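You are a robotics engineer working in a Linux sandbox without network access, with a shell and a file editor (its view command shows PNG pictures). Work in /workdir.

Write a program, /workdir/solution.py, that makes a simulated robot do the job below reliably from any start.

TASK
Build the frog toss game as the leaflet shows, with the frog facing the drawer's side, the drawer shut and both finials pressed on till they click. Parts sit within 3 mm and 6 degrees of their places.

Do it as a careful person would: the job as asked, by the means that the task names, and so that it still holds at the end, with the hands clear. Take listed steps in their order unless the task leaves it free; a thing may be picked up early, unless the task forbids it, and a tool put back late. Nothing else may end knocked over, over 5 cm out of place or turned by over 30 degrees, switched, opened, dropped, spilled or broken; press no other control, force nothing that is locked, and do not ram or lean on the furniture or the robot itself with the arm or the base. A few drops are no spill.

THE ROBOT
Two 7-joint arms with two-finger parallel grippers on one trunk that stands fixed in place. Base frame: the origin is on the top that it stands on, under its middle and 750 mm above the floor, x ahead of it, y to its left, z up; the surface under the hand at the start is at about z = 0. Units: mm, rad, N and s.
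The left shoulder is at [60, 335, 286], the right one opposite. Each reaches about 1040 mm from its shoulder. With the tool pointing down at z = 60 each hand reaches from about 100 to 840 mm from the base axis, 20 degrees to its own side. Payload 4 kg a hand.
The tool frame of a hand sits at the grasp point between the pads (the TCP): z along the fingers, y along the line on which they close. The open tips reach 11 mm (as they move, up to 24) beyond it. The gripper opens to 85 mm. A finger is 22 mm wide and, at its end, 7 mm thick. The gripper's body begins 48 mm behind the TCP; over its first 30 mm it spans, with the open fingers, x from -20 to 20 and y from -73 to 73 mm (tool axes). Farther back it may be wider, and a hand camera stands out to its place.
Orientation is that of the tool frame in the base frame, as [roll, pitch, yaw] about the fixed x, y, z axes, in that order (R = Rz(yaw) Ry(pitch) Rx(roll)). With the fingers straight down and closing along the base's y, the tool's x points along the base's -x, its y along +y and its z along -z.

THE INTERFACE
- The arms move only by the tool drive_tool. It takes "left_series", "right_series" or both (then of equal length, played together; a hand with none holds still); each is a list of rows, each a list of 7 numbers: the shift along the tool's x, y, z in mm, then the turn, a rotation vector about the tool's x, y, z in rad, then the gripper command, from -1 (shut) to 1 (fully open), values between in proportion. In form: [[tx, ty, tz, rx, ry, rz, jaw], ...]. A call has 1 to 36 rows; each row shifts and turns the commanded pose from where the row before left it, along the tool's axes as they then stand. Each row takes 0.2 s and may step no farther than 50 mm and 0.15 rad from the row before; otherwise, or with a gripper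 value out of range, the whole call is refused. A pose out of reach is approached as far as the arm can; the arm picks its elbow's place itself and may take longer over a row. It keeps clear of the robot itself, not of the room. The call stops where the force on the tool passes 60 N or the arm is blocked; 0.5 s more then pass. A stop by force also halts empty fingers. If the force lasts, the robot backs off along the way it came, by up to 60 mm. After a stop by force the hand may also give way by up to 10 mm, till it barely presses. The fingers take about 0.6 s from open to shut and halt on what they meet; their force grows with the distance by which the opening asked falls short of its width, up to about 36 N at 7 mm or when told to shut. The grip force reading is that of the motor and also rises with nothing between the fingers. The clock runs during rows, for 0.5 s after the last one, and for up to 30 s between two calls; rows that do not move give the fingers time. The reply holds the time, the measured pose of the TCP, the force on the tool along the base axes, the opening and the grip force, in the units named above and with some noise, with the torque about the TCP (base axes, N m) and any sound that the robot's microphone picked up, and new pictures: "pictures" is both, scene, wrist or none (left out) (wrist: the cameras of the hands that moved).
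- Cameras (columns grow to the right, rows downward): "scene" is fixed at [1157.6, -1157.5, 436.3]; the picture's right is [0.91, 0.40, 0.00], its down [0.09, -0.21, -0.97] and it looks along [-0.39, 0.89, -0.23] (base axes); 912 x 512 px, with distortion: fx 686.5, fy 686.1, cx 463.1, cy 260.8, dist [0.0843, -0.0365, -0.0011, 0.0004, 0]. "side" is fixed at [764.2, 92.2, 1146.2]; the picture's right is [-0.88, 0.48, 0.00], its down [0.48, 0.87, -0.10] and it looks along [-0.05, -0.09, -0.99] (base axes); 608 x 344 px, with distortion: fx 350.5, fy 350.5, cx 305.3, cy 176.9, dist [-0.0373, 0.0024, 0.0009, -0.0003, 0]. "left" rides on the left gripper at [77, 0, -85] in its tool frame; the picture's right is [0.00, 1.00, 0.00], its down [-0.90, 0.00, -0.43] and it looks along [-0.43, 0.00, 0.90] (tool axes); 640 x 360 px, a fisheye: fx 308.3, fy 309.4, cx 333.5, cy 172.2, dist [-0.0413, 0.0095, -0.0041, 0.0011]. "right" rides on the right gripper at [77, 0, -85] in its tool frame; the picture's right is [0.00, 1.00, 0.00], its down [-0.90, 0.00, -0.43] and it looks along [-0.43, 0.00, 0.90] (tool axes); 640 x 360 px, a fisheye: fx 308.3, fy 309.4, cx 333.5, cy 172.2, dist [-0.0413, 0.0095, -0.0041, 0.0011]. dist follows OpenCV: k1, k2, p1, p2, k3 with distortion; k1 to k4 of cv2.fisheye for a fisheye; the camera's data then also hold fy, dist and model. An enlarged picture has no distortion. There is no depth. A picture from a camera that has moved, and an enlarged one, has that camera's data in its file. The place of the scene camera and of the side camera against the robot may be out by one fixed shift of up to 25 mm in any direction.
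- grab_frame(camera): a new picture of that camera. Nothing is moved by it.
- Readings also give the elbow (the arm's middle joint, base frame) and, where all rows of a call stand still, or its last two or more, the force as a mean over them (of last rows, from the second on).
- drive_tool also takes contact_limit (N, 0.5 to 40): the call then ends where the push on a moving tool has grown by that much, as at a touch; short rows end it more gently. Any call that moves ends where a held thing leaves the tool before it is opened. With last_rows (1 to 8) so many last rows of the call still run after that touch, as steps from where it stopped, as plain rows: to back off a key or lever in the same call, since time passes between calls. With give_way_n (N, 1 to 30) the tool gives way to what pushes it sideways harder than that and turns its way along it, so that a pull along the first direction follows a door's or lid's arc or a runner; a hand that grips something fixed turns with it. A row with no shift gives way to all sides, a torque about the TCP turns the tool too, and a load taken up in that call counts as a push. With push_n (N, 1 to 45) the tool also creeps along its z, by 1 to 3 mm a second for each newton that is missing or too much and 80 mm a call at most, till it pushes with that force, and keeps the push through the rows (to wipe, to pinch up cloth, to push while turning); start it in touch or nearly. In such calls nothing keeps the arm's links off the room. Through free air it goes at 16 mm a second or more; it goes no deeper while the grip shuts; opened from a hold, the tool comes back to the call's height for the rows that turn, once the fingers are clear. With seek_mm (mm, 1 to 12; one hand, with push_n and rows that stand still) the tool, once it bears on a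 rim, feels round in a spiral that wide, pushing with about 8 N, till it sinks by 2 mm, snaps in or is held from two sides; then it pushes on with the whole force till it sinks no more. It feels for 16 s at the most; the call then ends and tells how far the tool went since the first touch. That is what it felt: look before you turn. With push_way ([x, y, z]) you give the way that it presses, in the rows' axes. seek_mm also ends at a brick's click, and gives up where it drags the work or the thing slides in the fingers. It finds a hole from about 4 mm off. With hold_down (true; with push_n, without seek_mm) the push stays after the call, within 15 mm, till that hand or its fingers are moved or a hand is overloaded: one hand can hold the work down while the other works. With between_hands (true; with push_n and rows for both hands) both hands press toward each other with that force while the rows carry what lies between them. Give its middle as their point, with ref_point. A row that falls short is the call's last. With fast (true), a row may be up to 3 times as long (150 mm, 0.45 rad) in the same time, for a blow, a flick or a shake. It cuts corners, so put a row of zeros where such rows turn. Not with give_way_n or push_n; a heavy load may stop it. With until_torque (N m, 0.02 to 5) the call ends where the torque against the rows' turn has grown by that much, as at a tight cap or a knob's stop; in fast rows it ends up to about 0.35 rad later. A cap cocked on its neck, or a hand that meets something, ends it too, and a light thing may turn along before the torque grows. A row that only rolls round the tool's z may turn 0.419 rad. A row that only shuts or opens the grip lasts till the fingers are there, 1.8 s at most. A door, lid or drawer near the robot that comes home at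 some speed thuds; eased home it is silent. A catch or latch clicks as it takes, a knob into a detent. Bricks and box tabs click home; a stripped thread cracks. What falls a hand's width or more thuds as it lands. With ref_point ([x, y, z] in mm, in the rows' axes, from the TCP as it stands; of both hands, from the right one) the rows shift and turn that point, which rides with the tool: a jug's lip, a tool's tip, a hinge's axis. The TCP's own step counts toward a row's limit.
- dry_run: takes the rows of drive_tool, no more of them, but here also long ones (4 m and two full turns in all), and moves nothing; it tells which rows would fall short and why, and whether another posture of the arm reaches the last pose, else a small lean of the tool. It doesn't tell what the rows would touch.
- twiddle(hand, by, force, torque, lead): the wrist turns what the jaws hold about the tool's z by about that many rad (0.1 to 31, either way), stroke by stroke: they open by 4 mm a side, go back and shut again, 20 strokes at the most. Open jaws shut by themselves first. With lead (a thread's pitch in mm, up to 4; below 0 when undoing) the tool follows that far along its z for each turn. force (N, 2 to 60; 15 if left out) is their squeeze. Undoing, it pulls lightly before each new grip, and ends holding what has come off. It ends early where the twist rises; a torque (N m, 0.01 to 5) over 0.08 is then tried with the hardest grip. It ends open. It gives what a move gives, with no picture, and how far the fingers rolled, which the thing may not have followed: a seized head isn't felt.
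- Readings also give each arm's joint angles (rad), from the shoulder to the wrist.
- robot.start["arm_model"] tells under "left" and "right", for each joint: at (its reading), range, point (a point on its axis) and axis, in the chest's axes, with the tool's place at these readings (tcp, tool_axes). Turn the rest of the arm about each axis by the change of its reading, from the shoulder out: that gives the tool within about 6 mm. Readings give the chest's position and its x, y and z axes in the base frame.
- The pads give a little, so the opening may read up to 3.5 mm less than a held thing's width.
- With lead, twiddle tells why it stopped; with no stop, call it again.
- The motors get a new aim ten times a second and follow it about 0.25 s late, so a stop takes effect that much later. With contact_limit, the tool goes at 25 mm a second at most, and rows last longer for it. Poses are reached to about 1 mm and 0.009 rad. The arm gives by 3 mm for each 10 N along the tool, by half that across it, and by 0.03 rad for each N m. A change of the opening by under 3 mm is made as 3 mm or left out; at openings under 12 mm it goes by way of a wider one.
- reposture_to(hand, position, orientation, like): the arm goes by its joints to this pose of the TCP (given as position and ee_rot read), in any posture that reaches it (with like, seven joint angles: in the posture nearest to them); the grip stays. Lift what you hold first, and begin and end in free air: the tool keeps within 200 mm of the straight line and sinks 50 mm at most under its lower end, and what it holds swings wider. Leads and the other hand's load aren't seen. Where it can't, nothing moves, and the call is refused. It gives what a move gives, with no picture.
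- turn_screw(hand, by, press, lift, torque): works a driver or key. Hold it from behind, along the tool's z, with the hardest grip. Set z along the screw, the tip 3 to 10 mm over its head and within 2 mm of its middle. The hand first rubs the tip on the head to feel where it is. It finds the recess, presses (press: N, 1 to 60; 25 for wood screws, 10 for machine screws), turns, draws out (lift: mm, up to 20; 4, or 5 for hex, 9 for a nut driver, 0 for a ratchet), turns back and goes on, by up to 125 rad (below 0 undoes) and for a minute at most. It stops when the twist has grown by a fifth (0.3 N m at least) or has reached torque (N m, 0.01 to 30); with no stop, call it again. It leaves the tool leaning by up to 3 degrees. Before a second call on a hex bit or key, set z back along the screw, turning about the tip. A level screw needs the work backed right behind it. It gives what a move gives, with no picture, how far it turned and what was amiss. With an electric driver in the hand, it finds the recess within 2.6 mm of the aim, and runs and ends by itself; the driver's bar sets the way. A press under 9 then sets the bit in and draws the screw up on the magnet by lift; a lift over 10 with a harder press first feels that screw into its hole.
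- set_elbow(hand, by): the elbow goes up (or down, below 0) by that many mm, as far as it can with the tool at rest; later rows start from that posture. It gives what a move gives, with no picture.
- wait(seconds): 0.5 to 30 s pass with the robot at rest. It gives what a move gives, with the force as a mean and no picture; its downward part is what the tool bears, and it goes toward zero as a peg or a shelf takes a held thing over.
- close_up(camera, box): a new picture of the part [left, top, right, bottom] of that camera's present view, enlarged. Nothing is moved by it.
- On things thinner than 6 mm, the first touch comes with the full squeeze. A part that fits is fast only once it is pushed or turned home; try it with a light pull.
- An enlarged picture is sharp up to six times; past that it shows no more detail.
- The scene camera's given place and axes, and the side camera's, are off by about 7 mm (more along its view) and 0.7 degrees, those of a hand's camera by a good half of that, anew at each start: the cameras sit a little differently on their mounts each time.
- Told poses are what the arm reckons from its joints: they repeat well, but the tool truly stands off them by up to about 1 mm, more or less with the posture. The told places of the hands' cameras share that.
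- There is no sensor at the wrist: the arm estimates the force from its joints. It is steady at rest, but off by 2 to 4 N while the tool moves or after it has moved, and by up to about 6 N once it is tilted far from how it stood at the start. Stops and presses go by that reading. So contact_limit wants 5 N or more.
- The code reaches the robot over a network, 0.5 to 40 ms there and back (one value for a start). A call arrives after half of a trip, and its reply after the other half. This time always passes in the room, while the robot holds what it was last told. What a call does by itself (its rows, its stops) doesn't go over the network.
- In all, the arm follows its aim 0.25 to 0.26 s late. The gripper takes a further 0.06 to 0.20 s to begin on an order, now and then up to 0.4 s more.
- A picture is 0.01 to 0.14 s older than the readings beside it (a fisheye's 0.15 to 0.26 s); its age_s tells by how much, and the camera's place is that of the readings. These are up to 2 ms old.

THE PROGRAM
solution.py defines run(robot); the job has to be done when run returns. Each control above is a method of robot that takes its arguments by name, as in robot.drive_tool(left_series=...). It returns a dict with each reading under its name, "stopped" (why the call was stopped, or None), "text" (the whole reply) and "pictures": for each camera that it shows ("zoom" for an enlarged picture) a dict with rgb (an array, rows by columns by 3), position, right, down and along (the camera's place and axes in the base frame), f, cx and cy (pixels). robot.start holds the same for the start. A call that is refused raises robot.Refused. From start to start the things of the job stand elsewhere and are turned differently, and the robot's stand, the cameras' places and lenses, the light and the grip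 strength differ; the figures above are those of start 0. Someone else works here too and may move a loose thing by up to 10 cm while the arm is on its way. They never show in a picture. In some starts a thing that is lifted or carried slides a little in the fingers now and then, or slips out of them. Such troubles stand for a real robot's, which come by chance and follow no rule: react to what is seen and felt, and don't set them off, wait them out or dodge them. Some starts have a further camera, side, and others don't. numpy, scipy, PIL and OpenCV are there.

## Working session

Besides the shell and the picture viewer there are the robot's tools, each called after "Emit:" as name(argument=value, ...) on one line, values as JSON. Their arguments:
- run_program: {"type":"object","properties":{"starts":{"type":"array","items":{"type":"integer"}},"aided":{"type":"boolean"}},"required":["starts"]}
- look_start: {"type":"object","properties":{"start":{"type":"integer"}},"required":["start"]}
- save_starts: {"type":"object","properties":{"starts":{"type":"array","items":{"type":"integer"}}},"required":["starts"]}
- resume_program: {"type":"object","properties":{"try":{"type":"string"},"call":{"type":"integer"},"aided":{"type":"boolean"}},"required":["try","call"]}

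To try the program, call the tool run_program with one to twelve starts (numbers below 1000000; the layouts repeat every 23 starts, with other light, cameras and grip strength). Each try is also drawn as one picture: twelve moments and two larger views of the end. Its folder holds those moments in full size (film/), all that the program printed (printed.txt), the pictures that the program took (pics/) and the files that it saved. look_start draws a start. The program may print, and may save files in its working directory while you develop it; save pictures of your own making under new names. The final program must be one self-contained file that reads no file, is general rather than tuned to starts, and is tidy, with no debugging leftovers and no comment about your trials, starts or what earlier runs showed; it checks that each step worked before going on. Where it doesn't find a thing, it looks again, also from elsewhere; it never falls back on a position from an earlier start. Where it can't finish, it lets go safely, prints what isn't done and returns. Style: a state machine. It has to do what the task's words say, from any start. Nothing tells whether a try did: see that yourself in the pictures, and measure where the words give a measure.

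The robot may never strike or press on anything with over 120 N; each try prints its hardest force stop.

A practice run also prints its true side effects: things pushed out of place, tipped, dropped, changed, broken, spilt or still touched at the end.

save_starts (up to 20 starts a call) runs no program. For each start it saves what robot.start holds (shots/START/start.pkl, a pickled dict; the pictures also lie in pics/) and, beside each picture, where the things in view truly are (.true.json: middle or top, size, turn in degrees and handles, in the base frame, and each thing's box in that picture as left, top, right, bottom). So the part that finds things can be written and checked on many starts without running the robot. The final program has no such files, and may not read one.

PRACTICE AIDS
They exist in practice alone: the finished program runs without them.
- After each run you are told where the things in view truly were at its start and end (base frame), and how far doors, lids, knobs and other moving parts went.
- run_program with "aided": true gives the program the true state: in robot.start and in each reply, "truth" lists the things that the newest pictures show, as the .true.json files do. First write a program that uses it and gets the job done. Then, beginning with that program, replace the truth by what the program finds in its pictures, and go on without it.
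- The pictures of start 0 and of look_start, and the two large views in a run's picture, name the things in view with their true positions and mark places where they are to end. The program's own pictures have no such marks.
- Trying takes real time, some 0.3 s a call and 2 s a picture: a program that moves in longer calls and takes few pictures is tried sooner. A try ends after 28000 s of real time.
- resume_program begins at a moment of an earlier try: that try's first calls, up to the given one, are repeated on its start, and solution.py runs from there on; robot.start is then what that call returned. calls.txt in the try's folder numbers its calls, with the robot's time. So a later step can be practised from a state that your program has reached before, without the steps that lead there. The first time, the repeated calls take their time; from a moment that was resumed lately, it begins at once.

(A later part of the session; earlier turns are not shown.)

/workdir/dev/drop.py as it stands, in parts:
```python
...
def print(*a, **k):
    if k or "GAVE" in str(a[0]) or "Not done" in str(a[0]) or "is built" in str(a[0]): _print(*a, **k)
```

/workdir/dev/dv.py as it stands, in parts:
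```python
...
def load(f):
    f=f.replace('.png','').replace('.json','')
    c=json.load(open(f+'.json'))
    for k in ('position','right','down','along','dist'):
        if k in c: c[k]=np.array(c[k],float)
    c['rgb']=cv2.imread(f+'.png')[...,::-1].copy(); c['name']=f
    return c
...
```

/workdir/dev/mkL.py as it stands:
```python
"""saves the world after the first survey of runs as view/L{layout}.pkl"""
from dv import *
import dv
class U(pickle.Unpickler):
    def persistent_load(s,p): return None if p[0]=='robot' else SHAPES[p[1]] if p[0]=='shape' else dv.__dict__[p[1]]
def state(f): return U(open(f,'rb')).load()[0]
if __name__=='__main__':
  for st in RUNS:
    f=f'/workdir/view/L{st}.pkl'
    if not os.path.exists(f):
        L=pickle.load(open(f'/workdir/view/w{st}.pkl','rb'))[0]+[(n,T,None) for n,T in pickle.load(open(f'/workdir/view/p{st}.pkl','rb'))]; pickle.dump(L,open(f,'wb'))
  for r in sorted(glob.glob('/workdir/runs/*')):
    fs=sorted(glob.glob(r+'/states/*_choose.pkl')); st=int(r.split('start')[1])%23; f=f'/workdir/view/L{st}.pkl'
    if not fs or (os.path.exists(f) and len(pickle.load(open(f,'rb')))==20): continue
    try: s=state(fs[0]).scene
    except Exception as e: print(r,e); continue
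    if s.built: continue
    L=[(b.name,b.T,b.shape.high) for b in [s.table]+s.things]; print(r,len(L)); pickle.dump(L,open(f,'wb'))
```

View /workdir/runs/030_start108/film.png

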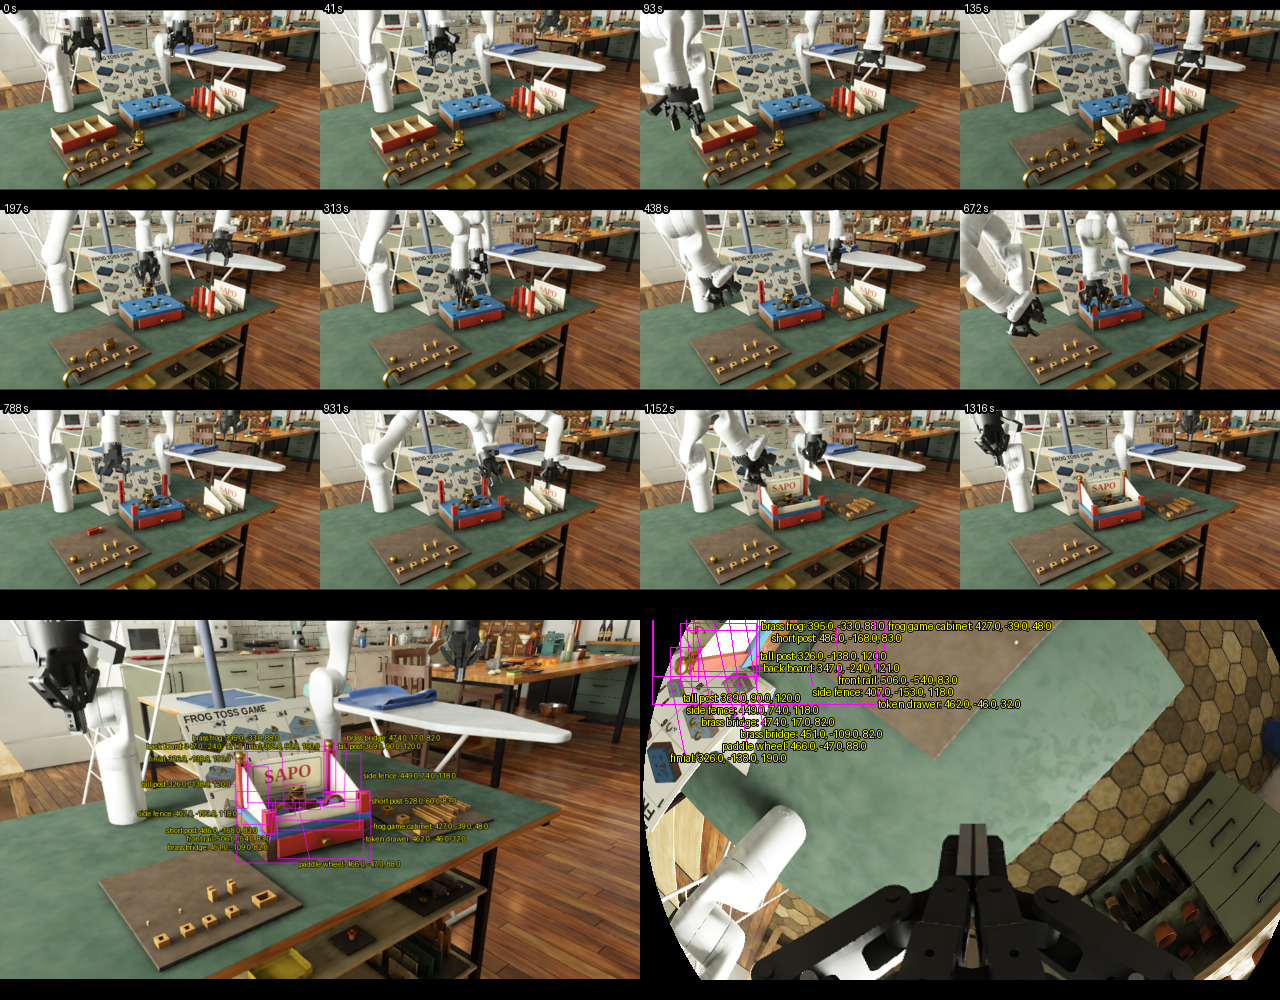

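```bash
cd /workdir && for r in runs/030_*; do echo "${r#runs/030_} $(grep -hE ' shut \[| check drawer' $r/log.txt | tail -2 | cut -c1-110 | tr '\n' '|') $(grep -h ' inspect ' $r/log.txt | grep -v STATE | tail -1 | sed 's/.*\] \[/[/')"; done; sed -n 1,59p src/20_shapes.py
```

```text
start100 [ 196.7 #141] shut [ 0.6  -1.73  0.35] [ 2.1 -5.9 -0.2]|[ 198.9 #145] check drawer 2 0.85 [0.6  0.08 0.29] [0.66 0.15]| [1.15 0.19]
start101 [ 353.2 #254] shut [-0.32 -1.24 -1.06] [ 0.9 -5.2  2.2]|[ 355.4 #258] check drawer 2 0.81 [0.55 0.21 0.09] [0.54 0.19]| [1.5  0.71]
start102 [ 217.3 #157] shut [-0.16 -1.59  1.01] [ 6.4  0.7 -0.5]|[ 219.5 #161] check drawer 2 0.79 [-0.26  0.2   0.  ] [0.84 0.8 ]| [1.77 0.49]
start103 [ 206.0 #150] shut [ 0.97 -0.32  2.24] [ 6.8  1.1 -2. ]|[ 208.2 #154] check drawer 2 0.9 [-0.28 -0.19 -0.07] [0.44 0.27]| [0.9  0.32]
start104 [ 206.8 #144] shut [-0.48 -1.34 -0.63] [-3.4 -7.3  2.3]|[ 209.0 #148] check drawer 2 0.88 [0.52 0.13 0.27] [0.61 0.09]| [1.13 0.19]
start105 [ 253.1 #192] shut [-0.23  0.28 -0.09] [-1.1 -5.9 -1.7]|[ 255.4 #196] check drawer 2 0.9 [0.01 0.49 0.19] [0.54 0.12]| [1.04 0.31]
start106 [ 210.4 #143] shut [-0.9  -1.06 -0.2 ] [-2.1 -6.8  1.1]|[ 212.7 #147] check drawer 2 0.89 [0.14 0.53 0.22] [0.59 0.09]| [1.26 0.32]
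start107 [ 207.2 #155] shut [ 0.25  0.88 -0.2 ] [5.4 3.9 0.8]|[ 209.4 #158] check drawer 1 0.9 [ 0.54  0.15 -0.05] [1.03 0.85]| [1.27 0.24]
start108 [ 172.1 #123] shut [1.34 0.32 0.64] [ 5.1 -2.8  0.1]|[ 174.4 #127] check drawer 2 0.79 [-0.35  0.11 -0.04] [0.66 0.67]| [1.06 0.43]
start109 [ 210.4 #144] shut [ 0.23 -2.21 -0.24] [-0.5 -8.1  1.4]|[ 212.8 #148] check drawer 2 0.87 [-0.02 -0.22  0.21] [0.51 0.68]| [0.88 0.12]
start110 [ 204.4 #153] shut [-0.74 -1.49 -0.21] [ -0.9 -10.6   3.3]|[ 206.6 #157] check drawer 2 0.86 [ 0.62 -0.1   0.34] [0.59 0.3 ]| [1.08 0.28]
start111 [ 208.2 #143] shut [ 0.93 -1.3  -0.51] [-1.9 -7.9  0.5]|[ 210.4 #147] check drawer 2 0.86 [ 0.42 -0.02  0.37] [0.45 0.43]| [0.81 0.07]


# --------------------------------------------------------------------------------------
# The kit. In the cabinet's frame the drawer's side is -y; a part's z points up when it is built in.
# --------------------------------------------------------------------------------------

DECK = 69.0           # height of the cabinet's top
SILL = 10.0           # height of the floor that the drawer runs on
TRAY = 8.0            # thickness of the two trays
BOARD = 6.0           # thickness of the boards
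DRAWER_LEFT_OUT = 60.0    # the hand sets the drawer in this far from home, then pushes it shut
SIDES = (-1, 1)


def span(side, a, b):
    return sorted((side * a, side * b))


def mouth(x, y, half_x, half_y, z):
    """The dark patch that a square hole makes in a top face."""
    return box(half_x, half_y, (z - 0.3, z + 0.02), DARK, shift(x, y))


def cabinet_shape():
    solids = [box(130, 95, (53, DECK), BLUE), box(130, 95, (3, SILL), WALNUT), box(130, (85, 95), (3, 53), WALNUT),
              mouth(0, 36, 12.4, 8.4, DECK), mouth(0, -40, 13.4, 14.4, DECK)]
    for s in SIDES:
        solids += [box(span(s, 101, 130), 95, (3, 53), WALNUT), box(span(s, 15, 20), (-48, -32), (DECK, 85.5), BRASS)]
        solids += [lathe([(12.5, DECK - 0.3), (12.5, DECK + 0.02)], DARK, shift(s * x, y), 20)
                   for x, y in ((64, -36), (68, 36))]
        for t in SIDES:
            solids += [mouth(116 * s, 81 * t, 6.4, 6.4, DECK), mouth(64 * s + 21 * t, -36, 3.4, 4.4, DECK),
                       box(span(s, 15, 20), span(t, 3.1, 8), (85, 96), BRASS, shift(0, -40))]
    return Shape(solids, 2.0)


def drawer_shape():
    """Origin: at the bottom of the front panel's inner face."""
    back = np.vstack([corners(100, (146, 148), (0, 40)), corners(97, (152, 152), (1.5, 38))[[0, 1, 4, 5]]])
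    knob = shift(0, -8, 22) @ turn(EX, 90)
    solids = [box(105, (-8, 0), (0, 44), RED), box(100, (0, 148), (0, 4), WOOD), Solid(back, WOOD),
              lathe([(4.5, 0), (4.5, 13)], BRASS, knob, 12),
              lathe([(8.5, 12), (9.7, 13.5), (9.7, 21.5), (8, 23)], BRASS, knob, 16)]
    for s in SIDES:
        solids += [box(span(s, 95.3, 100), (0, 146), (0, 40), WOOD), box(span(s, 31.2, 35), (0, 146), (0, 35), WOOD)]
    return Shape(solids, 2.5)


def frog_shape():
    """Origin: at the middle of the plate's underside; the frog faces -y."""
    solids = [box(23, 26, (0, 3), BRASS), peg(12, 8, -10, 0, (1.5, 2.5), BRASS)]
    for radii, y, z, pitch, colour in (((17.8, 22.6, 14.8), 3.1, 18.3, -25, BRASS), ((16.8, 17.3, 4.6), -14.5, 24.4, 8, BRASS),
                                       ((16.7, 17.5, 5.8), -11.1, 37.2, -38, BRASS), ((11.2, 8.7, 7), -14, 30.5, 0, DARK)):
        solids.append(ellipsoid(radii, colour, shift(0, y, z) @ turn(EX, pitch), 90))
    for radii, x, y, z in (((6.9, 13, 9), 16.1, 9.6, 10), ((3.8, 4.2, 9), 14.1, -14, 12.2),
                           ((5.6, 7, 1.9), 15, -18, 4.4), ((4.5, 4.5, 4.5), 10.2, -8, 43.1)):
        solids += [ellipsoid(radii, BRASS, shift(s * x, y, z), 40) for s in SIDES]
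    return Shape(solids, 1.5)
```

```bash
cd /workdir && python3 - <<'E'
import json,glob
f=glob.glob('shots/0/pics/*scene*.true.json')[0]
d=json.load(open(f))
for t in (d if isinstance(d,list) else d.get('things',d)):
    if 'drawer' in str(t) or 'cabinet' in str(t): print(t)
E
grep -n -i "drawer" runs/030_start103/printed.txt | head; ls runs/030_start103
```

```text
{'name': 'frog game cabinet', 'centre': [558.0, 54.0, 48.0], 'size': [260.0, 190.0, 96.0], 'yaw': 105.0, 'tilt': 0, 'foot_top_z': [0.0, 96.0], 'box': [371, 270, 488, 342]}
{'name': 'token drawer', 'centre': [502.0, -247.0, 30.0], 'size': [210.0, 183.0, 44.0], 'yaw': 88.0, 'tilt': 0, 'foot_top_z': [8.0, 52.0], 'box': [242, 316, 393, 393]}
calls.txt
film
film.png
log.txt
pics
printed.txt
snaps
solution.py
states
```

```bash
cd /workdir && ls runs/030_start103/snaps | grep -n -E "check|inspect" | head -3; ls runs/030_start103/snaps | tail -2; grep -n close_up runs/030_start103/calls.txt | awk -F: '{print NR": "$2}' | awk '$2>148 && $2<158' | cut -c1-120; ls runs/030_start103/pics | grep zoom | sort -n | wc -l; ls runs/030_start103/pics | sort -n | sed -n '100,104p'
```

```text
14:0145_check.jpg
15:0154_check.jpg
20:0181_check.jpg
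0633_check.jpg
0648_inspect.jpg
42: 153 208.2 s close_up
43: 154 208.3 s close_up
44: 157 210.9 s close_up
388
158_zoom.png
159_zoom.json
159_zoom.png
164_zoom.json
164_zoom.png
```

```bash
cd /workdir && python3 - <<'E'
import glob,os,cv2,numpy as np
r='runs/030_start103'
pics=sorted(glob.glob(r+'/pics/*_zoom.png'),key=lambda f:int(os.path.basename(f).split('_')[0]))
ims=[cv2.imread(pics[k]) for k in (41,42,-4,-3,-2,-1)]
ims=[cv2.resize(i,(520,int(520*i.shape[0]/i.shape[1]))) for i in ims]
h=max(i.shape[0] for i in ims); ims=[np.vstack([i,np.zeros((h-i.shape[0],520,3),np.uint8)]) for i in ims]
cv2.imwrite('view/a.png',np.vstack([np.hstack(ims[:3]),np.hstack(ims[3:])]))
E
```

```text
(no output)
```

View /workdir/view/a.png

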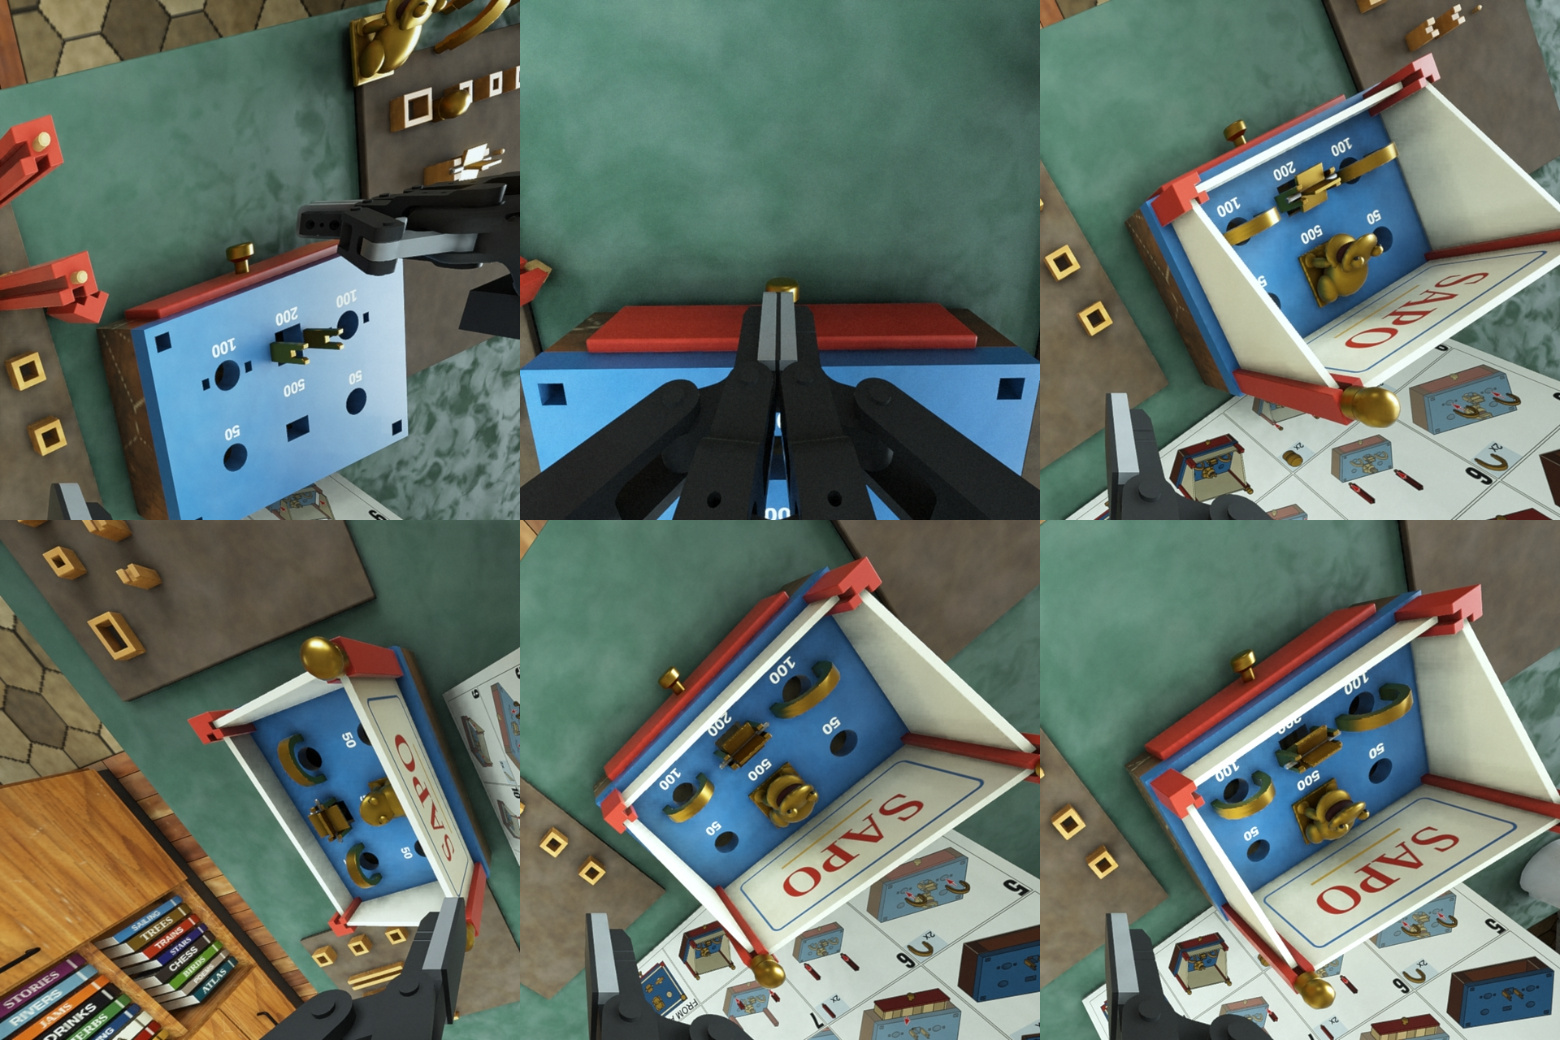

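```bash
cd /workdir; sed -n 1,149p src/35_finding.py; cat dev/drop.py; cat runs/029_start50/printed.txt | head -20
```

```text
# --------------------------------------------------------------------------------------
# Finding things: the large ones in views from above, the small ones as lumps of their colour
# --------------------------------------------------------------------------------------

CELL = 6.0
CHART = np.stack(np.meshgrid(np.arange(-60, 1000, CELL), np.arange(-780, 780, CELL), indexing="ij"), -1)


class Backdrop:
    """What one view shows of the known bodies, worked out on a coarse grid of its pixels."""

    def __init__(self, view, bodies):
        self.view, self.T = view, view.T
        self.stride = 4 if view.lens.model == "fisheye" else 6
        pixels = np.stack(np.meshgrid(*[np.arange(0.0, n + self.stride, self.stride) for n in view.lens.size]), -1)
        rays = view.lens.rays(pixels).reshape(-1, 3) @ self.T[:3, :3].T
        depth, _, colour, _ = cast(self.T[:3, 3], rays, bodies + view.robot_parts)
        depth, self.colour = depth.reshape(pixels.shape[:2]), colour.reshape(pixels.shape[:2])
        self.depth = np.minimum(ndimage.maximum_filter(depth, 2) + 1, ndimage.minimum_filter(depth, 3) + 15)
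        light, tray = view.sample(pixels).sum(-1), self.colour == BROWN
        self.too_light_for_tray = tray & (light > 1.5 * np.percentile(light[tray], 30)) if tray.any() else tray

    def evidence(self, points, colour, lenient=False):
        """For each point: whether the view shows it, how well it matches the colour (if lenient, it or
        what is right beside it), and whether what lies behind it might look the same."""
        local = apply(inv(self.T), points)
        pixels = self.view.lens.project(local)
        seen = self.view.lens.inside(pixels)
        pixels = np.where(seen[:, None], pixels, 0)
        cell, pixel = tuple(np.rint(pixels / self.stride).astype(int).T[::-1]), np.rint(pixels).astype(int)
        seen &= np.linalg.norm(local, axis=1) < self.depth[cell]
        doubtful = ndimage.binary_dilation(CONFUSABLE[colour][self.colour] & ~self.too_light_for_tray, np.ones((3, 3)))[cell]
        match = matches(self.view.smooth, colour)
        if lenient:
            match = cv2.dilate(match, np.ones((2 * self.stride - 5,) * 2, np.uint8))
        return seen, match[pixel[:, 1], pixel[:, 0]], doubtful


def top_view(backdrops, colour, z, unseen=0.0):
    """A chart of how well the level z matches the colour, as a mean over the views."""
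    points = np.c_[CHART.reshape(-1, 2), np.full(CHART[..., 0].size, z)]
    total, count = 0.3 * unseen, 0.3
    for backdrop in backdrops:
        seen, match, _ = backdrop.evidence(points, colour)
        total, count = total + seen * ramp(match, 0.4, 0.9), count + seen
    return (total / count).reshape(CHART.shape[:2]).astype(np.float32)


def chart_places(layers, count, turns=range(0, 360, 4)):
    """The best poses of a pattern. A layer is a chart and rectangles (x, y, weight), the later over the earlier."""
    reach = int(max(np.abs(corners(x, y, 0)).max() for _, patches in layers for x, y, _ in patches) * 1.42 / CELL) + 1
    offsets = np.stack(np.meshgrid(*[np.arange(-reach, reach + 1) * CELL] * 2, indexing="ij"), -1)
    scores = np.zeros((len(turns),) + CHART.shape[:2], np.float32)
    for k, degrees in enumerate(turns):
        local = offsets @ turn(EZ, degrees)[:2, :2]
        for chart, patches in layers:
            kernel, free = np.zeros(local.shape[:2], np.float32), True
            for x, y, weight in patches[::-1]:
                low, high = corners(x, y, 0)[[0, -1], :2]
                inside = ((local >= low) & (local <= high)).all(-1) & free
                kernel[inside], free = weight / max(inside.sum(), 1), free & ~inside
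            scores[k] += cv2.filter2D(chart, -1, kernel, borderType=cv2.BORDER_CONSTANT)
    places = []
    for _ in range(count):
        k, i, j = np.unravel_index(scores.argmax(), scores.shape)
        places.append(shift(*CHART[i, j]) @ turn(EZ, turns[k]))
        alike = np.abs((np.array(turns) - turns[k] + 180) % 360 - 180) < 25
        scores[alike, max(i - 7, 0):i + 8, max(j - 7, 0):j + 8] = -9
    return places


def loose(T, pivot, spread_mm, spread_degrees):
    """A chain for the pose T that may shift along the outer frame's axes and turn about the pivot."""
    return [Joint(shift(*pivot), spread_mm, spread_degrees), moved(T, -np.asarray(pivot))]


def settle(views, name, guesses, spreads, others, reaches, **options):
    """The best fit of a shape from several first guesses: its body, and the share of its edges found."""
    results = []
    for T in guesses:
        body = Body(SHAPES[name], T, name)
        chain = loose(T, body.middle, *spreads)
        share = fit(views, [(body, chain)], chain[:1], others, reaches, **options)[0]
        results.append((body, share))
    return max(results, key=lambda result: result[1])


FLAT = ((10, 10, 0.2), (0.02, 0.02, 3))


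def find_cabinet(views):
    """The cabinet. Matching it in all the views also tells how the cameras sit on their mounts."""
    blue = top_view([Backdrop(view, []) for view in views], BLUE, DECK)
    T = chart_places([(blue, [(150, 115, -1), (130, 95, 1)])], 1, range(0, 180, 3))[0]
    mounts = list({view.arm.mount for view in views})
    for _ in range(2):
        joint = Joint(T, *FLAT)
        fit(views, [(Body(SHAPES["cabinet"], T), [joint])], [joint] + mounts, [], (10, 7, 5, 3))
        cabinet, share = settle(views, "cabinet", [joint.T @ flip for flip in HALF_TURN], FLAT, [], (3, 2))
        T = cabinet.T
    return cabinet, share


def find_table(green):
    """The table's top: the rectangle round the large green regions of a chart."""
    labels, _ = ndimage.label(ndimage.binary_opening(green > 0.3, iterations=2))
    areas = np.bincount(labels[labels > 0])
    region = (areas > 0.1 * areas.max())[labels]
    (x, y), (length, width), degrees = cv2.minAreaRect(CHART[region].astype(np.float32))
    return Body(Shape([box(length / 2, width / 2, (-20, 0), GREEN)], 1e3), shift(x, y) @ turn(EZ, degrees), "table")


def within(top, points, margin):
    """Whether points lie over the table or the cabinet, at least this far from its edge."""
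    return (np.abs((points[..., :2] - top.T[:2, 3]) @ top.T[:2, :2]) < top.shape.high[:2] - margin).all(-1)


def bare_table(backdrops, table):
    """A chart that is low where something covers the table."""
    return np.where(within(table, CHART, 6), ramp(top_view(backdrops, GREEN, 0, 0.15), 0, 0.4), np.float32(0.7))


def find_leaflet(views, backdrops, green, others):
    white = top_view(backdrops, WHITE, 0)
    places = chart_places([(green, [(240, (-30, 80), 1), (210, (0, 150), -1)]), (white, [(240, (-30, 80), -1), (210, (0, 150), 1.5)])], 3)
    return settle(views, "leaflet", places, FLAT, others, (20, 14, 8, 4), outline_only=True)


def find_drawer(views, backdrops, others):
    red, wood = top_view(backdrops, RED, 35), top_view(backdrops, WOOD, 12) + top_view(backdrops, WHITE, 12) / 2
    places = chart_places([(red, [(130, (-30, 30), -0.7), (105, (-12, 4), 1.5)]),
                           (np.minimum(wood, 0.7), [(130, (-40, 180), -1), (100, (0, 150), 1)])], 2)
    return settle(views, "drawer", [moved(T, 6 * EZ) for T in places], ((10, 10, 4), (0.5, 0.5, 3)), others, (12, 7, 3))


def find_tray(views, backdrops, name, green, others):
    """A tray, by its outline and its holders."""
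    shape = SHAPES[name]
    x, y = zip(shape.solids[0].low[:2], shape.solids[0].high[:2])
    rim = [np.add(ends, (-24, 24)) for ends in (x, y)]
    holders = [(*zip(s.low[:2], s.high[:2]), 0.1) for s in shape.solids if s.colour == WOOD and s.radius > 14][:6]
    layers = [(top_view(backdrops, BROWN, TRAY, 0.4), [(*rim, -1), (x, y, 1)]), (green, [(*rim, 0.7), (x, y, -1.5)]),
              (top_view(backdrops, WOOD, 20), holders)]
    places = chart_places(layers, 4, range(0, 360, 3))
    return settle(views, name, places, FLAT, others, (10, 6, 3), most=120)




# ---- stress test: every part is dropped once ----
import random as _random
_follow = Arm.follow
_B = []
_dropped = set()
_rng = _random.Random()
DROP_ONLY = None
_init = Builder.__init__
def _new_init(self, robot):
    _init(self, robot); _B.append(self); _rng.seed(int(abs(robot.start["left_position"][0]) * 1000))
Builder.__init__ = _new_init
def _dropping_follow(self, poses, **options):
    import sys
    b = _B[0]; caller = [sys._getframe(k).f_code.co_name for k in (1, 2)]
    key = (id(b.step), self.load is b.scene.cabinet)
    if self.load and key not in _dropped and (not DROP_ONLY or self.load.name in DROP_ONLY) and len(poses) > 6 and len(poses) <= 36:
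        if caller[0] in ("travel", "shift_cabinet") or (caller[1] == "lift" and _rng.random() < 0.15):
            _dropped.add(key)
            k = _rng.randrange(2, len(poses) - 2); some = poses[:k + 3]; rows = self.rows(some)
            for row in rows[k:]: row[6] = min(2 * (self.width + 9) / OPEN - 1, 1.0)
            reply = self.robot.drive_tool(**{f"{self.name}_series": rows}); self.arrived(reply, some)
            T = some[k] @ self.grip
            log("DROP", self.load.name, "row", k, "of", len(poses), apply(T, self.load.shape.middle).round(), "bottom", round(apply(T, self.load.shape.vertices)[:, 2].min()), "in cabinet frame", apply(inv(b.scene.cabinet.T) @ T, self.load.shape.middle).round())
            self.arrived(self.robot.drive_tool(**{f"{self.name}_series": [[0] * 6 + [-1.0]]}), [self.aim])
            self.stopped = "dropped for the test"
            return False
    return _follow(self, poses, **options)
Arm.follow = _dropping_follow
_give_up = Builder.give_up
def give_up(self):
    _give_up(self); step = self.step
    log("GAVE UP", step and step.name); print("GAVE UP", step and step.name)
    if not step or step.name in ("tall post", "short post", "drawer"): return self.finish
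    self.steps.remove(step); self.plan = None; self.barred = []
    return self.choose
Builder.give_up = give_up
_print = print
def print(*a, **k):
    if k or "GAVE" in str(a[0]) or "Not done" in str(a[0]) or "is built" in str(a[0]): _print(*a, **k)
GAVE UP drawer
Not done: drawer, frog, wheel, bridge, bridge, tall post, tall post, short post, short post, back board, front rail, side fence, side fence, finial, finial
```

```bash
cd /workdir && grep -E "DROP|drawer \[|drawer [0-9-]|STATE search|SETBACK" runs/029_start50/log.txt | cut -c1-170 | head -24; python3 - <<'E'
import glob,os,cv2,numpy as np
r='runs/029_start50'
pics=sorted(glob.glob(r+'/pics/*.png'),key=lambda f:int(os.path.basename(f).split('_')[0]))
print(len(pics),[os.path.basename(p) for p in pics[-12:]])
E
grep -n grab_frame runs/029_start50/calls.txt | head -8; cat dev/ov.py | head -40
```

```text
[  18.3 #7] drawer [ 470.37 -207.07    7.89] head 86.3 tilt 0.3 0.79
[  42.8 #21] confirm drawer [0.63 0.14] 0.8
[ 132.7 #102] SETBACK the cabinet didn't get to its place: stopped in row 8 (left hand): the held thing left the tool; the commanded pose is now the measured one
[ 139.3 #105] SETBACK the cabinet slipped out of the fingers
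[ 188.4 #140] standoff drawer 0.84 [-0.54 -0.42  0.26] 0.5
[ 207.6 #149] DROP drawer row 4 of 12 [ 422. -187.  160.] bottom 137 in cabinet frame [-248.   -3.  160.]
[ 208.9 #150] SETBACK the right arm was stopped on its way: dropped for the test
[ 212.8 #152] SETBACK the drawer slipped out of the fingers
[ 212.8 #152] STATE search drawer
[ 224.2 #167] drawer [ 531.71 -138.15   15.  ] head 86.5 tilt 1.3 0.33
[ 393.3 #352] drawer [ 516.92 -114.69   15.95] head 95.5 tilt 0.4 0.34
[ 393.3 #352] drawer [ 516.92 -114.69   15.95] head 95.5 tilt 0.4 0.34
[ 460.6 #417] drawer [919.84 143.91   3.5 ] head 166.8 tilt 0.4 0.36
[ 494.0 #449] drawer [ 533.98 -137.87   19.14] head 83.5 tilt 1.1 0.32
[ 529.7 #487] drawer [894.44 267.5    8.98] head -169.7 tilt 0.5 0.36
[ 529.7 #487] SETBACK it wasn't found
[ 529.7 #487] STATE search drawer
[ 543.3 #502] drawer [ 526.03 -134.98   16.07] head 88.9 tilt 0.6 0.32
[ 615.5 #557] drawer [ 517.77 -114.6    15.41] head 95.2 tilt 0.2 0.34
[ 615.5 #557] drawer [ 517.77 -114.6    15.41] head 95.2 tilt 0.2 0.34
[ 633.1 #572] drawer [922.2  126.04   2.37] head -168.7 tilt 0.0 0.44
[ 646.0 #587] drawer [ 527.74 -135.44   19.67] head 88.8 tilt 0.6 0.37
[ 699.6 #646] drawer [892.79 222.42  10.25] head -172.9 tilt 0.5 0.36
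[ 699.6 #646] SETBACK it wasn't found
209 ['655_zoom.png', '658_zoom.png', '661_zoom.png', '664_zoom.png', '667_zoom.png', '670_zoom.png', '673_zoom.png', '678_left.png', '681_left.png', '686_left.png', '691_left.png', '696_left.png']
108:108 141.3 s grab_frame
111:111 144.1 s grab_frame
114:114 147.3 s grab_frame
155:155 214.4 s grab_frame
158:158 216.8 s grab_frame
161:161 220.2 s grab_frame
164:164 222.2 s grab_frame
167:167 224.2 s grab_frame
"""overview views of runs, rebuilt from their pictures"""
from mkL import *
def truth_of(layout):
    f=sorted(glob.glob(f'/workdir/shots/{layout}/**/*.true.json',recursive=True)); out=[]
    for g in f:
        d=json.load(open(g)); d=d if isinstance(d,list) else d.get('things',d)
        for t in d:
            if not any(t['name']==o['name'] and np.linalg.norm(np.subtract(t['centre'],o['centre']))<3 for o in out): out.append(t)
    return out
def overview(run):
    if os.path.exists(run+'/shots.pkl'):
        arms,vs=make_views(shots(run)); return arms,[v for v in vs if v.tag=='survey']
    pairs=[f[:-9] for f in sorted(glob.glob(run+'/pics/*_left.png')) if os.path.exists(f[:-9]+'_right.png')][1:6]
    cam=pose(np.array([[0,-.9,-.43],[1,0,0],[0,-.43,.9]]),(77,0,-85))
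    fs=sorted(glob.glob(run+'/states/*.pkl')); s=state(fs[0]).scene
    arms={a.name:FakeArm(a.name,a.camera) for a in s.arms}; vs=[]
    for p in pairs:
        P={n:load(p+'_'+n) for n in arms}
        for n,a in arms.items(): a.T=told_pose(P[n])@inv(a.camera)
        vs+=[a.view(P[n],None,[b for b in arms.values() if b is not a]) for n,a in arms.items()]
    return arms,vs
def all_runs(pat='0[12]*'):
    R={}
    for r in sorted(glob.glob('/workdir/runs/'+pat)):
        if os.path.exists(r+'/shots.pkl') or (glob.glob(r+'/states/*.pkl') and len(glob.glob(r+'/pics/*_left.png'))>5 and int(r.split('/')[-1][:3])>=22): R.setdefault(int(r.split('start')[1]),r)
    return dict(sorted(R.items()))
```

```bash
cd /workdir && python3 - <<'E'
import glob,os,cv2,numpy as np
r='runs/029_start50'
pics=[p for p in sorted(glob.glob(r+'/pics/*.png'),key=lambda f:int(os.path.basename(f).split('_')[0])) if 150<int(os.path.basename(p).split('_')[0])<172]
print([os.path.basename(p) for p in pics])
ims=[cv2.imread(p) for p in pics if 'zoom' not in p][:4]
cv2.imwrite('view/a.png',np.vstack([np.hstack(ims[:2]),np.hstack(ims[2:])]))
E
sed -n 1,261p src/30_vision.py
```

```text
['159_zoom.png', '162_zoom.png', '166_zoom.png']


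# --------------------------------------------------------------------------------------
# Pictures, and the matching of shapes to their edges
# --------------------------------------------------------------------------------------

def ramp(x, zero, one):
    return np.clip((x - zero) / (one - zero), 0, 1)


def colour_table():
    """For 64 levels of red, green and blue: how well they match each colour. 0.5 is "may be"."""
    r, g, b = np.meshgrid(*[np.arange(2, 256, 4, dtype=np.float32)] * 3, indexing="ij")
    reddish, bluish, light = np.log((r + 8) / (g + 8)), np.log((b + 8) / (g + 8)), np.maximum(np.maximum(r, g), b)
    hue = reddish + 0.42 * bluish
    dim, glare = 0.5 * ramp(light, 45, 22), 0.5 * ramp(r, 165, 215) * ramp(reddish, -0.2, -0.1)
    warm = ramp(reddish, -0.08, 0.0) * ramp(hue, 0.42, 0.25)
    table = np.ones(r.shape + (10,), np.float32)
    table[..., GREEN] = ramp(reddish, -0.03, -0.11) * ramp(bluish, 0.1, 0.02) * ramp(bluish, -0.48, -0.33) * (1 - 2 * glare)
    table[..., BROWN] = warm * ramp(bluish, -0.46, -0.32) * ramp(hue, 0.25, 0.15) * ramp(light, 175, 135)
    table[..., BRASS] = np.maximum(ramp(bluish, -0.3, -0.62) * ramp(hue, 0.3, 0.15), np.maximum(dim, glare))
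    table[..., WOOD] = np.maximum(warm * ramp(bluish, -0.2, -0.34) * ramp(bluish, -1.15, -0.8) * ramp(light, 40, 75), glare)
    table[..., RED] = np.maximum(ramp(hue, 0.2, 0.42), 0.6 * dim)
    table[..., WHITE] = ramp(reddish, -0.11, -0.05) * ramp(reddish, 0.3, 0.18) * ramp(bluish, -0.55, -0.36) * ramp(light, 85, 140)
    table[..., BLUE] = ramp(reddish, -0.06, -0.2) * ramp(bluish, 0.0, 0.1)
    table[..., WALNUT] = np.maximum(ramp(reddish, -0.05, 0.05) * ramp(light, 150, 110), 2 * dim)
    table[..., DARK] = np.maximum(ramp(light, 110, 60), 0.5)
    return table


COLOUR_TABLE = colour_table()
CONFUSABLE = np.eye(10, dtype=bool)     # [a, b]: a thing of colour b may look like colour a
CONFUSABLE[:, UNKNOWN] = True
CONFUSABLE[BRASS, [WOOD, WALNUT, DARK]] = CONFUSABLE[WOOD, [BRASS, WHITE, WALNUT]] = True
CONFUSABLE[WHITE, [WOOD, BROWN]] = CONFUSABLE[WALNUT, [BROWN, WOOD, BRASS, RED, DARK]] = True
CONFUSABLE[BROWN, [WALNUT, WOOD, WHITE, DARK]] = CONFUSABLE[RED, WALNUT] = True


def matches(rgb, colour):
    level = rgb.astype(np.uint8) >> 2
    return COLOUR_TABLE[level[..., 0], level[..., 1], level[..., 2], colour]


class Lens:
    """The projection of a camera or of an enlarged picture."""

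    def __init__(self, picture):
        self.f = np.array([picture["f"], picture.get("fy", picture["f"])])
        self.centre = np.array([picture["cx"], picture["cy"]])
        self.model, self.k = picture.get("model"), picture.get("dist")
        self.size = np.array(picture["rgb"].shape[1::-1])

    def project(self, points):
        x, z, k = points[..., :2], points[..., 2:], self.k
        if self.model == "fisheye":
            r = np.linalg.norm(x, axis=-1, keepdims=True) + 1e-9
            t = np.arctan2(r, z)
            x = x / r * t * (1 + k[0] * t ** 2 + k[1] * t ** 4 + k[2] * t ** 6 + k[3] * t ** 8)
            return np.where(t < 0.97, x * self.f + self.centre, -1e4)
        return np.where(z > 1, np.clip(x / np.maximum(z, 1) * self.f + self.centre, -1e4, 1e4), -1e4)

    def rays(self, pixels):
        x, k = (pixels - self.centre) / self.f, self.k
        if self.model != "fisheye":
            return unit(np.concatenate([x, np.ones_like(x[..., :1])], -1))
        r = t = np.linalg.norm(x, axis=-1, keepdims=True)
        for _ in range(4):
            t = r / (1 + k[0] * t ** 2 + k[1] * t ** 4 + k[2] * t ** 6 + k[3] * t ** 8)
        return np.concatenate([unit(x) * np.sin(t), np.cos(t)], -1)

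    def inside(self, pixels, margin=2):
        return ((pixels >= margin) & (pixels <= self.size - 1 - margin)).all(-1)


def told_pose(picture):
    axes = np.array([picture["right"], picture["down"], picture["along"]], float).T
    return pose(Rotation.from_matrix(axes).as_matrix(), picture["position"])


class Joint:
    """A pose that a fit may adjust: along and about its own axes, within the given spreads."""

    def __init__(self, T, spread_mm, spread_degrees):
        self.reset(T)
        self.spread = np.r_[np.broadcast_to(spread_mm, 3), np.radians(np.broadcast_to(spread_degrees, 3))]

    def reset(self, T):
        self.T, self.rest = T.copy(), T.copy()

    @property
    def offset(self):
        change = inv(self.rest) @ self.T
        return np.r_[change[:3, 3], rotvec(change)]

    def adjust(self, step):
        self.T = self.T @ pose(rotation(step[3:]), step[:3])


def chain_pose(chain):
    """Multiplies a chain of joints and fixed poses; also gives each joint's own pose in the base frame."""
    T, joints = np.eye(4), []
    for link in chain:
        T = T @ (link.T if isinstance(link, Joint) else link)
        if isinstance(link, Joint):
            joints.append((link, T))
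    return T, joints


class View:
    """A picture, the chain of poses that leads to its camera, and the robot's own parts in it."""

    def __init__(self, picture, chain, robot_parts=()):
        self.lens, self.rgb, self.chain = Lens(picture), picture["rgb"], chain
        self.robot_parts = list(robot_parts)
        self.smooth = cv2.GaussianBlur(self.rgb, (0, 0), 0.8)

    @property
    def T(self):
        return chain_pose(self.chain)[0]

    def project(self, points):
        return self.lens.project(apply(inv(self.T), points))

    def sample(self, pixels, image=None):
        image = self.smooth if image is None else image
        grid = pixels.reshape(len(pixels), -1, 2).astype(np.float32)
        values = cv2.remap(image, grid, None, cv2.INTER_LINEAR, borderMode=cv2.BORDER_REPLICATE)
        return values.reshape(pixels.shape[:-1] + image.shape[2:]).astype(np.float32)


class Edges:
    """The edges of a body that one view should show, and where the picture has edges near them."""

    STEPS = 41

    def __init__(self, view, body, chain, others, reach, most=260, outline_only=False):
        self.view, self.chain, self.count = view, chain, 0
        camera, shape, T = view.T, body.shape, chain_pose(chain)[0]
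        eye = apply(inv(T), camera[:3, 3])
        facing = (shape.faces * (eye - shape.marks)[:, None]).sum(-1) > 0
        index = np.flatnonzero(np.where(shape.sharp, facing.any(1), facing[:, 0] != facing[:, 1]))
        index = index[view.lens.inside(view.project(apply(T, shape.marks[index])), 4)]
        index = index[np.linspace(0, len(index) - 1, min(len(index), 3 * most)).astype(int)]
        if not len(index):
            return
        to = apply(T, shape.marks[index]) - camera[:3, 3]
        depth, ray = np.linalg.norm(to, axis=1), unit(to)
        along = shape.tangents[index] @ T[:3, :3].T
        across = np.cross(along, ray)
        upright = np.linalg.norm(across, axis=1) > 0.25
        across = unit(across)
        pixel = depth / view.lens.f[0]
        aside = np.maximum(0.45, 1.2 * pixel)[:, None] * across
        scene = [Body(shape, T)] + [b for b in others if b is not body] + view.robot_parts
        hits = cast(camera[:3, 3], unit(np.vstack([to, to - aside, to + aside])), scene)
        distance, which, colour, normal = (h.reshape(3, len(index), *h.shape[1:]) for h in hits)
        own = which[1:] == 0
        outline = own[0] != own[1]
        crease = own.all(0) & (((normal[1] * normal[2]).sum(1) < 0.6) | (colour[1] != colour[2])
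                               | (np.abs(distance[1] - distance[2]) > 6 + 8 * pixel))
        covered = (~own & (distance[1:] < depth - 1)).any(0)
        wanted = outline | (crease & ((colour[1] != colour[2]) | (not outline_only)))
        keep = np.flatnonzero(upright & wanted & ~covered & (distance[0] > depth - 0.6))
        keep = keep[np.linspace(0, len(keep) - 1, min(len(keep), most)).astype(int)]
        if len(keep) < 4:
            return
        self.count, self.index, self.marks = len(keep), index[keep], shape.marks[index[keep]]
        self.depth, self.pixel, self.colours = depth[keep], pixel[keep], colour[1:, keep]
        self.own, self.across = own[:, keep], across[keep] @ camera[:3, :3]
        self.search(to[keep] @ camera[:3, :3], along[keep] @ camera[:3, :3], reach)

    def search(self, points, along, reach):
        """Finds the three best edges on a line across each point."""
        step = np.maximum(2 * reach / (self.STEPS - 1), 0.6 * self.pixel)
        t = (np.arange(self.STEPS) - self.STEPS // 2) * step[:, None]
        line = points[:, None] + t[..., None] * self.across[:, None]
        strip = np.maximum(self.pixel, step / 2)[:, None, None] * along[:, None]
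        pixels = [self.view.lens.project(line + k * strip) for k in (-1.2, 0, 1.2)]
        rgb = sum(self.view.sample(p) for p in pixels) / 3
        change = rgb[:, 2:] - rgb[:, :-2]
        tint = change - change.mean(-1, keepdims=True)
        strength = np.sqrt((change ** 2).mean(-1) + 3 * (tint ** 2).mean(-1))
        strength *= self.view.lens.inside(pixels[1])[:, 1:-1]
        a, b, c = strength[:, :-2], strength[:, 1:-1], strength[:, 2:]
        place = t[:, 2:-2] + step[:, None] * np.clip((a - c) / (2 * (a - 2 * b + c) - 1e-9), -0.5, 0.5)
        contrast = b / (25 + rgb[:, 2:-2].mean(-1))
        worth = np.where((b > a) & (b >= c), contrast ** 2 / (contrast ** 2 + 0.06 ** 2), 0) * self.plausible(rgb)
        worth *= np.sqrt(contrast / (contrast.max(1, keepdims=True) + 1e-9))
        worth *= np.abs(place) < reach + 2 * step[:, None]
        best = np.argsort(-worth, axis=1)[:, :3]
        self.places, self.worth = np.take_along_axis(place, best, 1), np.take_along_axis(worth, best, 1)

    def plausible(self, rgb):
        """For each place on the lines: whether the colours on its two sides are as expected."""
        index, result = np.arange(2, self.STEPS - 2), 1.0
        for side, step in enumerate((-3, 3)):
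            own, here, there = self.own[side, :, None], self.colours[side, :, None], self.colours[1 - side, :, None]
            match = matches(rgb[:, np.clip(index + step, 0, self.STEPS - 1)], np.where(own, here, there))
            alike = CONFUSABLE[there, here] | (there == DARK)
            result = result * np.where(own, 0.15 + 0.85 * ramp(match, 0, 0.5), 1 - 0.8 * ramp(match, 0.5, 1) * ~alike)
        return result

    def measure(self, tolerance):
        """For each point: its place in the base frame, how far it is off its edge, and a weight."""
        camera = self.view.T
        points = apply(chain_pose(self.chain)[0], self.marks)
        local = apply(inv(camera), points)
        now = (local * self.across).sum(1) * self.depth / np.linalg.norm(local, axis=1)
        off = now[:, None] - self.places
        pull = self.worth * np.exp(-0.5 * (off / np.maximum(tolerance, 0.8 * self.pixel)[:, None]) ** 2)
        total = pull.sum(1)
        return points, self.across @ camera[:3, :3].T, (pull * off).sum(1) / (total + 1e-9), total / (total + 0.15)


def normal_equations(edge_sets, joints, tolerance):
    """Rows and right-hand side of the least-squares step for the joints."""
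    column = {id(j): 6 * k for k, j in enumerate(joints)}
    rows, offs = [], []
    for edges in edge_sets:
        points, across, off, weight = edges.measure(tolerance)
        J = np.zeros((edges.count, 6 * len(joints)))
        for sign, chain in ((1, edges.chain), (-1, edges.view.chain)):
            for joint, T in chain_pose(chain)[1]:
                if id(joint) in column:
                    k = column[id(joint)]
                    J[:, k:k + 3] += sign * across @ T[:3, :3]
                    J[:, k + 3:k + 6] += sign * np.cross(points - T[:3, 3], across) @ T[:3, :3]
        noise = np.hypot(0.5 * tolerance + 0.1, 0.7 * edges.pixel) * np.sqrt(1 + edges.count / 60)
        scale = np.sqrt(weight) / noise
        rows.append(J * scale[:, None])
        offs.append(off * scale)
    rows.append(np.diag(np.concatenate([1 / j.spread for j in joints])))
    offs.append(np.concatenate([j.offset / j.spread for j in joints]))
    return np.vstack(rows), np.concatenate(offs)


def fit(views, targets, joints, others=(), reaches=(4.0, 2.0, 1.0), **options):
    """Adjusts the joints till the targets' edges lie on those in the pictures.

    Each target is a body and the chain that gives its pose. Returns, for each target, the share of
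    its expected edges that were found.
    """
    edge_sets = []
    for reach in reaches:
        scene = [b for b, _ in targets] + [b for b in others if all(b is not t for t, _ in targets)]
        for body, chain in targets:
            body.T = chain_pose(chain)[0]
        edge_sets = [Edges(view, body, chain, scene, reach, **options) for view in views for body, chain in targets]
        edge_sets = [e for e in edge_sets if e.count]
        for tolerance in np.array([0.7, 0.5, 0.35, 0.25, 0.25]) * reach:
            if joints:
                J, off = normal_equations(edge_sets, joints, tolerance)
                step = np.linalg.solve(J.T @ J, -J.T @ off)
                for k, joint in enumerate(joints):
                    joint.adjust(step[6 * k:6 * k + 6])
    shares = []
    for body, chain in targets:
        body.T = chain_pose(chain)[0]
        found = np.concatenate([np.zeros(3)] + [e.measure(0.4)[3] for e in edge_sets if e.chain is chain])
        shares.append(float(found.mean()) / 0.87)
    return sharesTraceback (most recent call last):
  File "<stdin>", line 6, in <module>
    return _nx.concatenate(arrs, 1, dtype=dtype, casting=casting)
           ~~~~~~~~~~~~~~~^^^^^^^^^^^^^^^^^^^^^^^^^^^^^^^^^^^^^^^
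ValueError: need at least one array to concatenate
```

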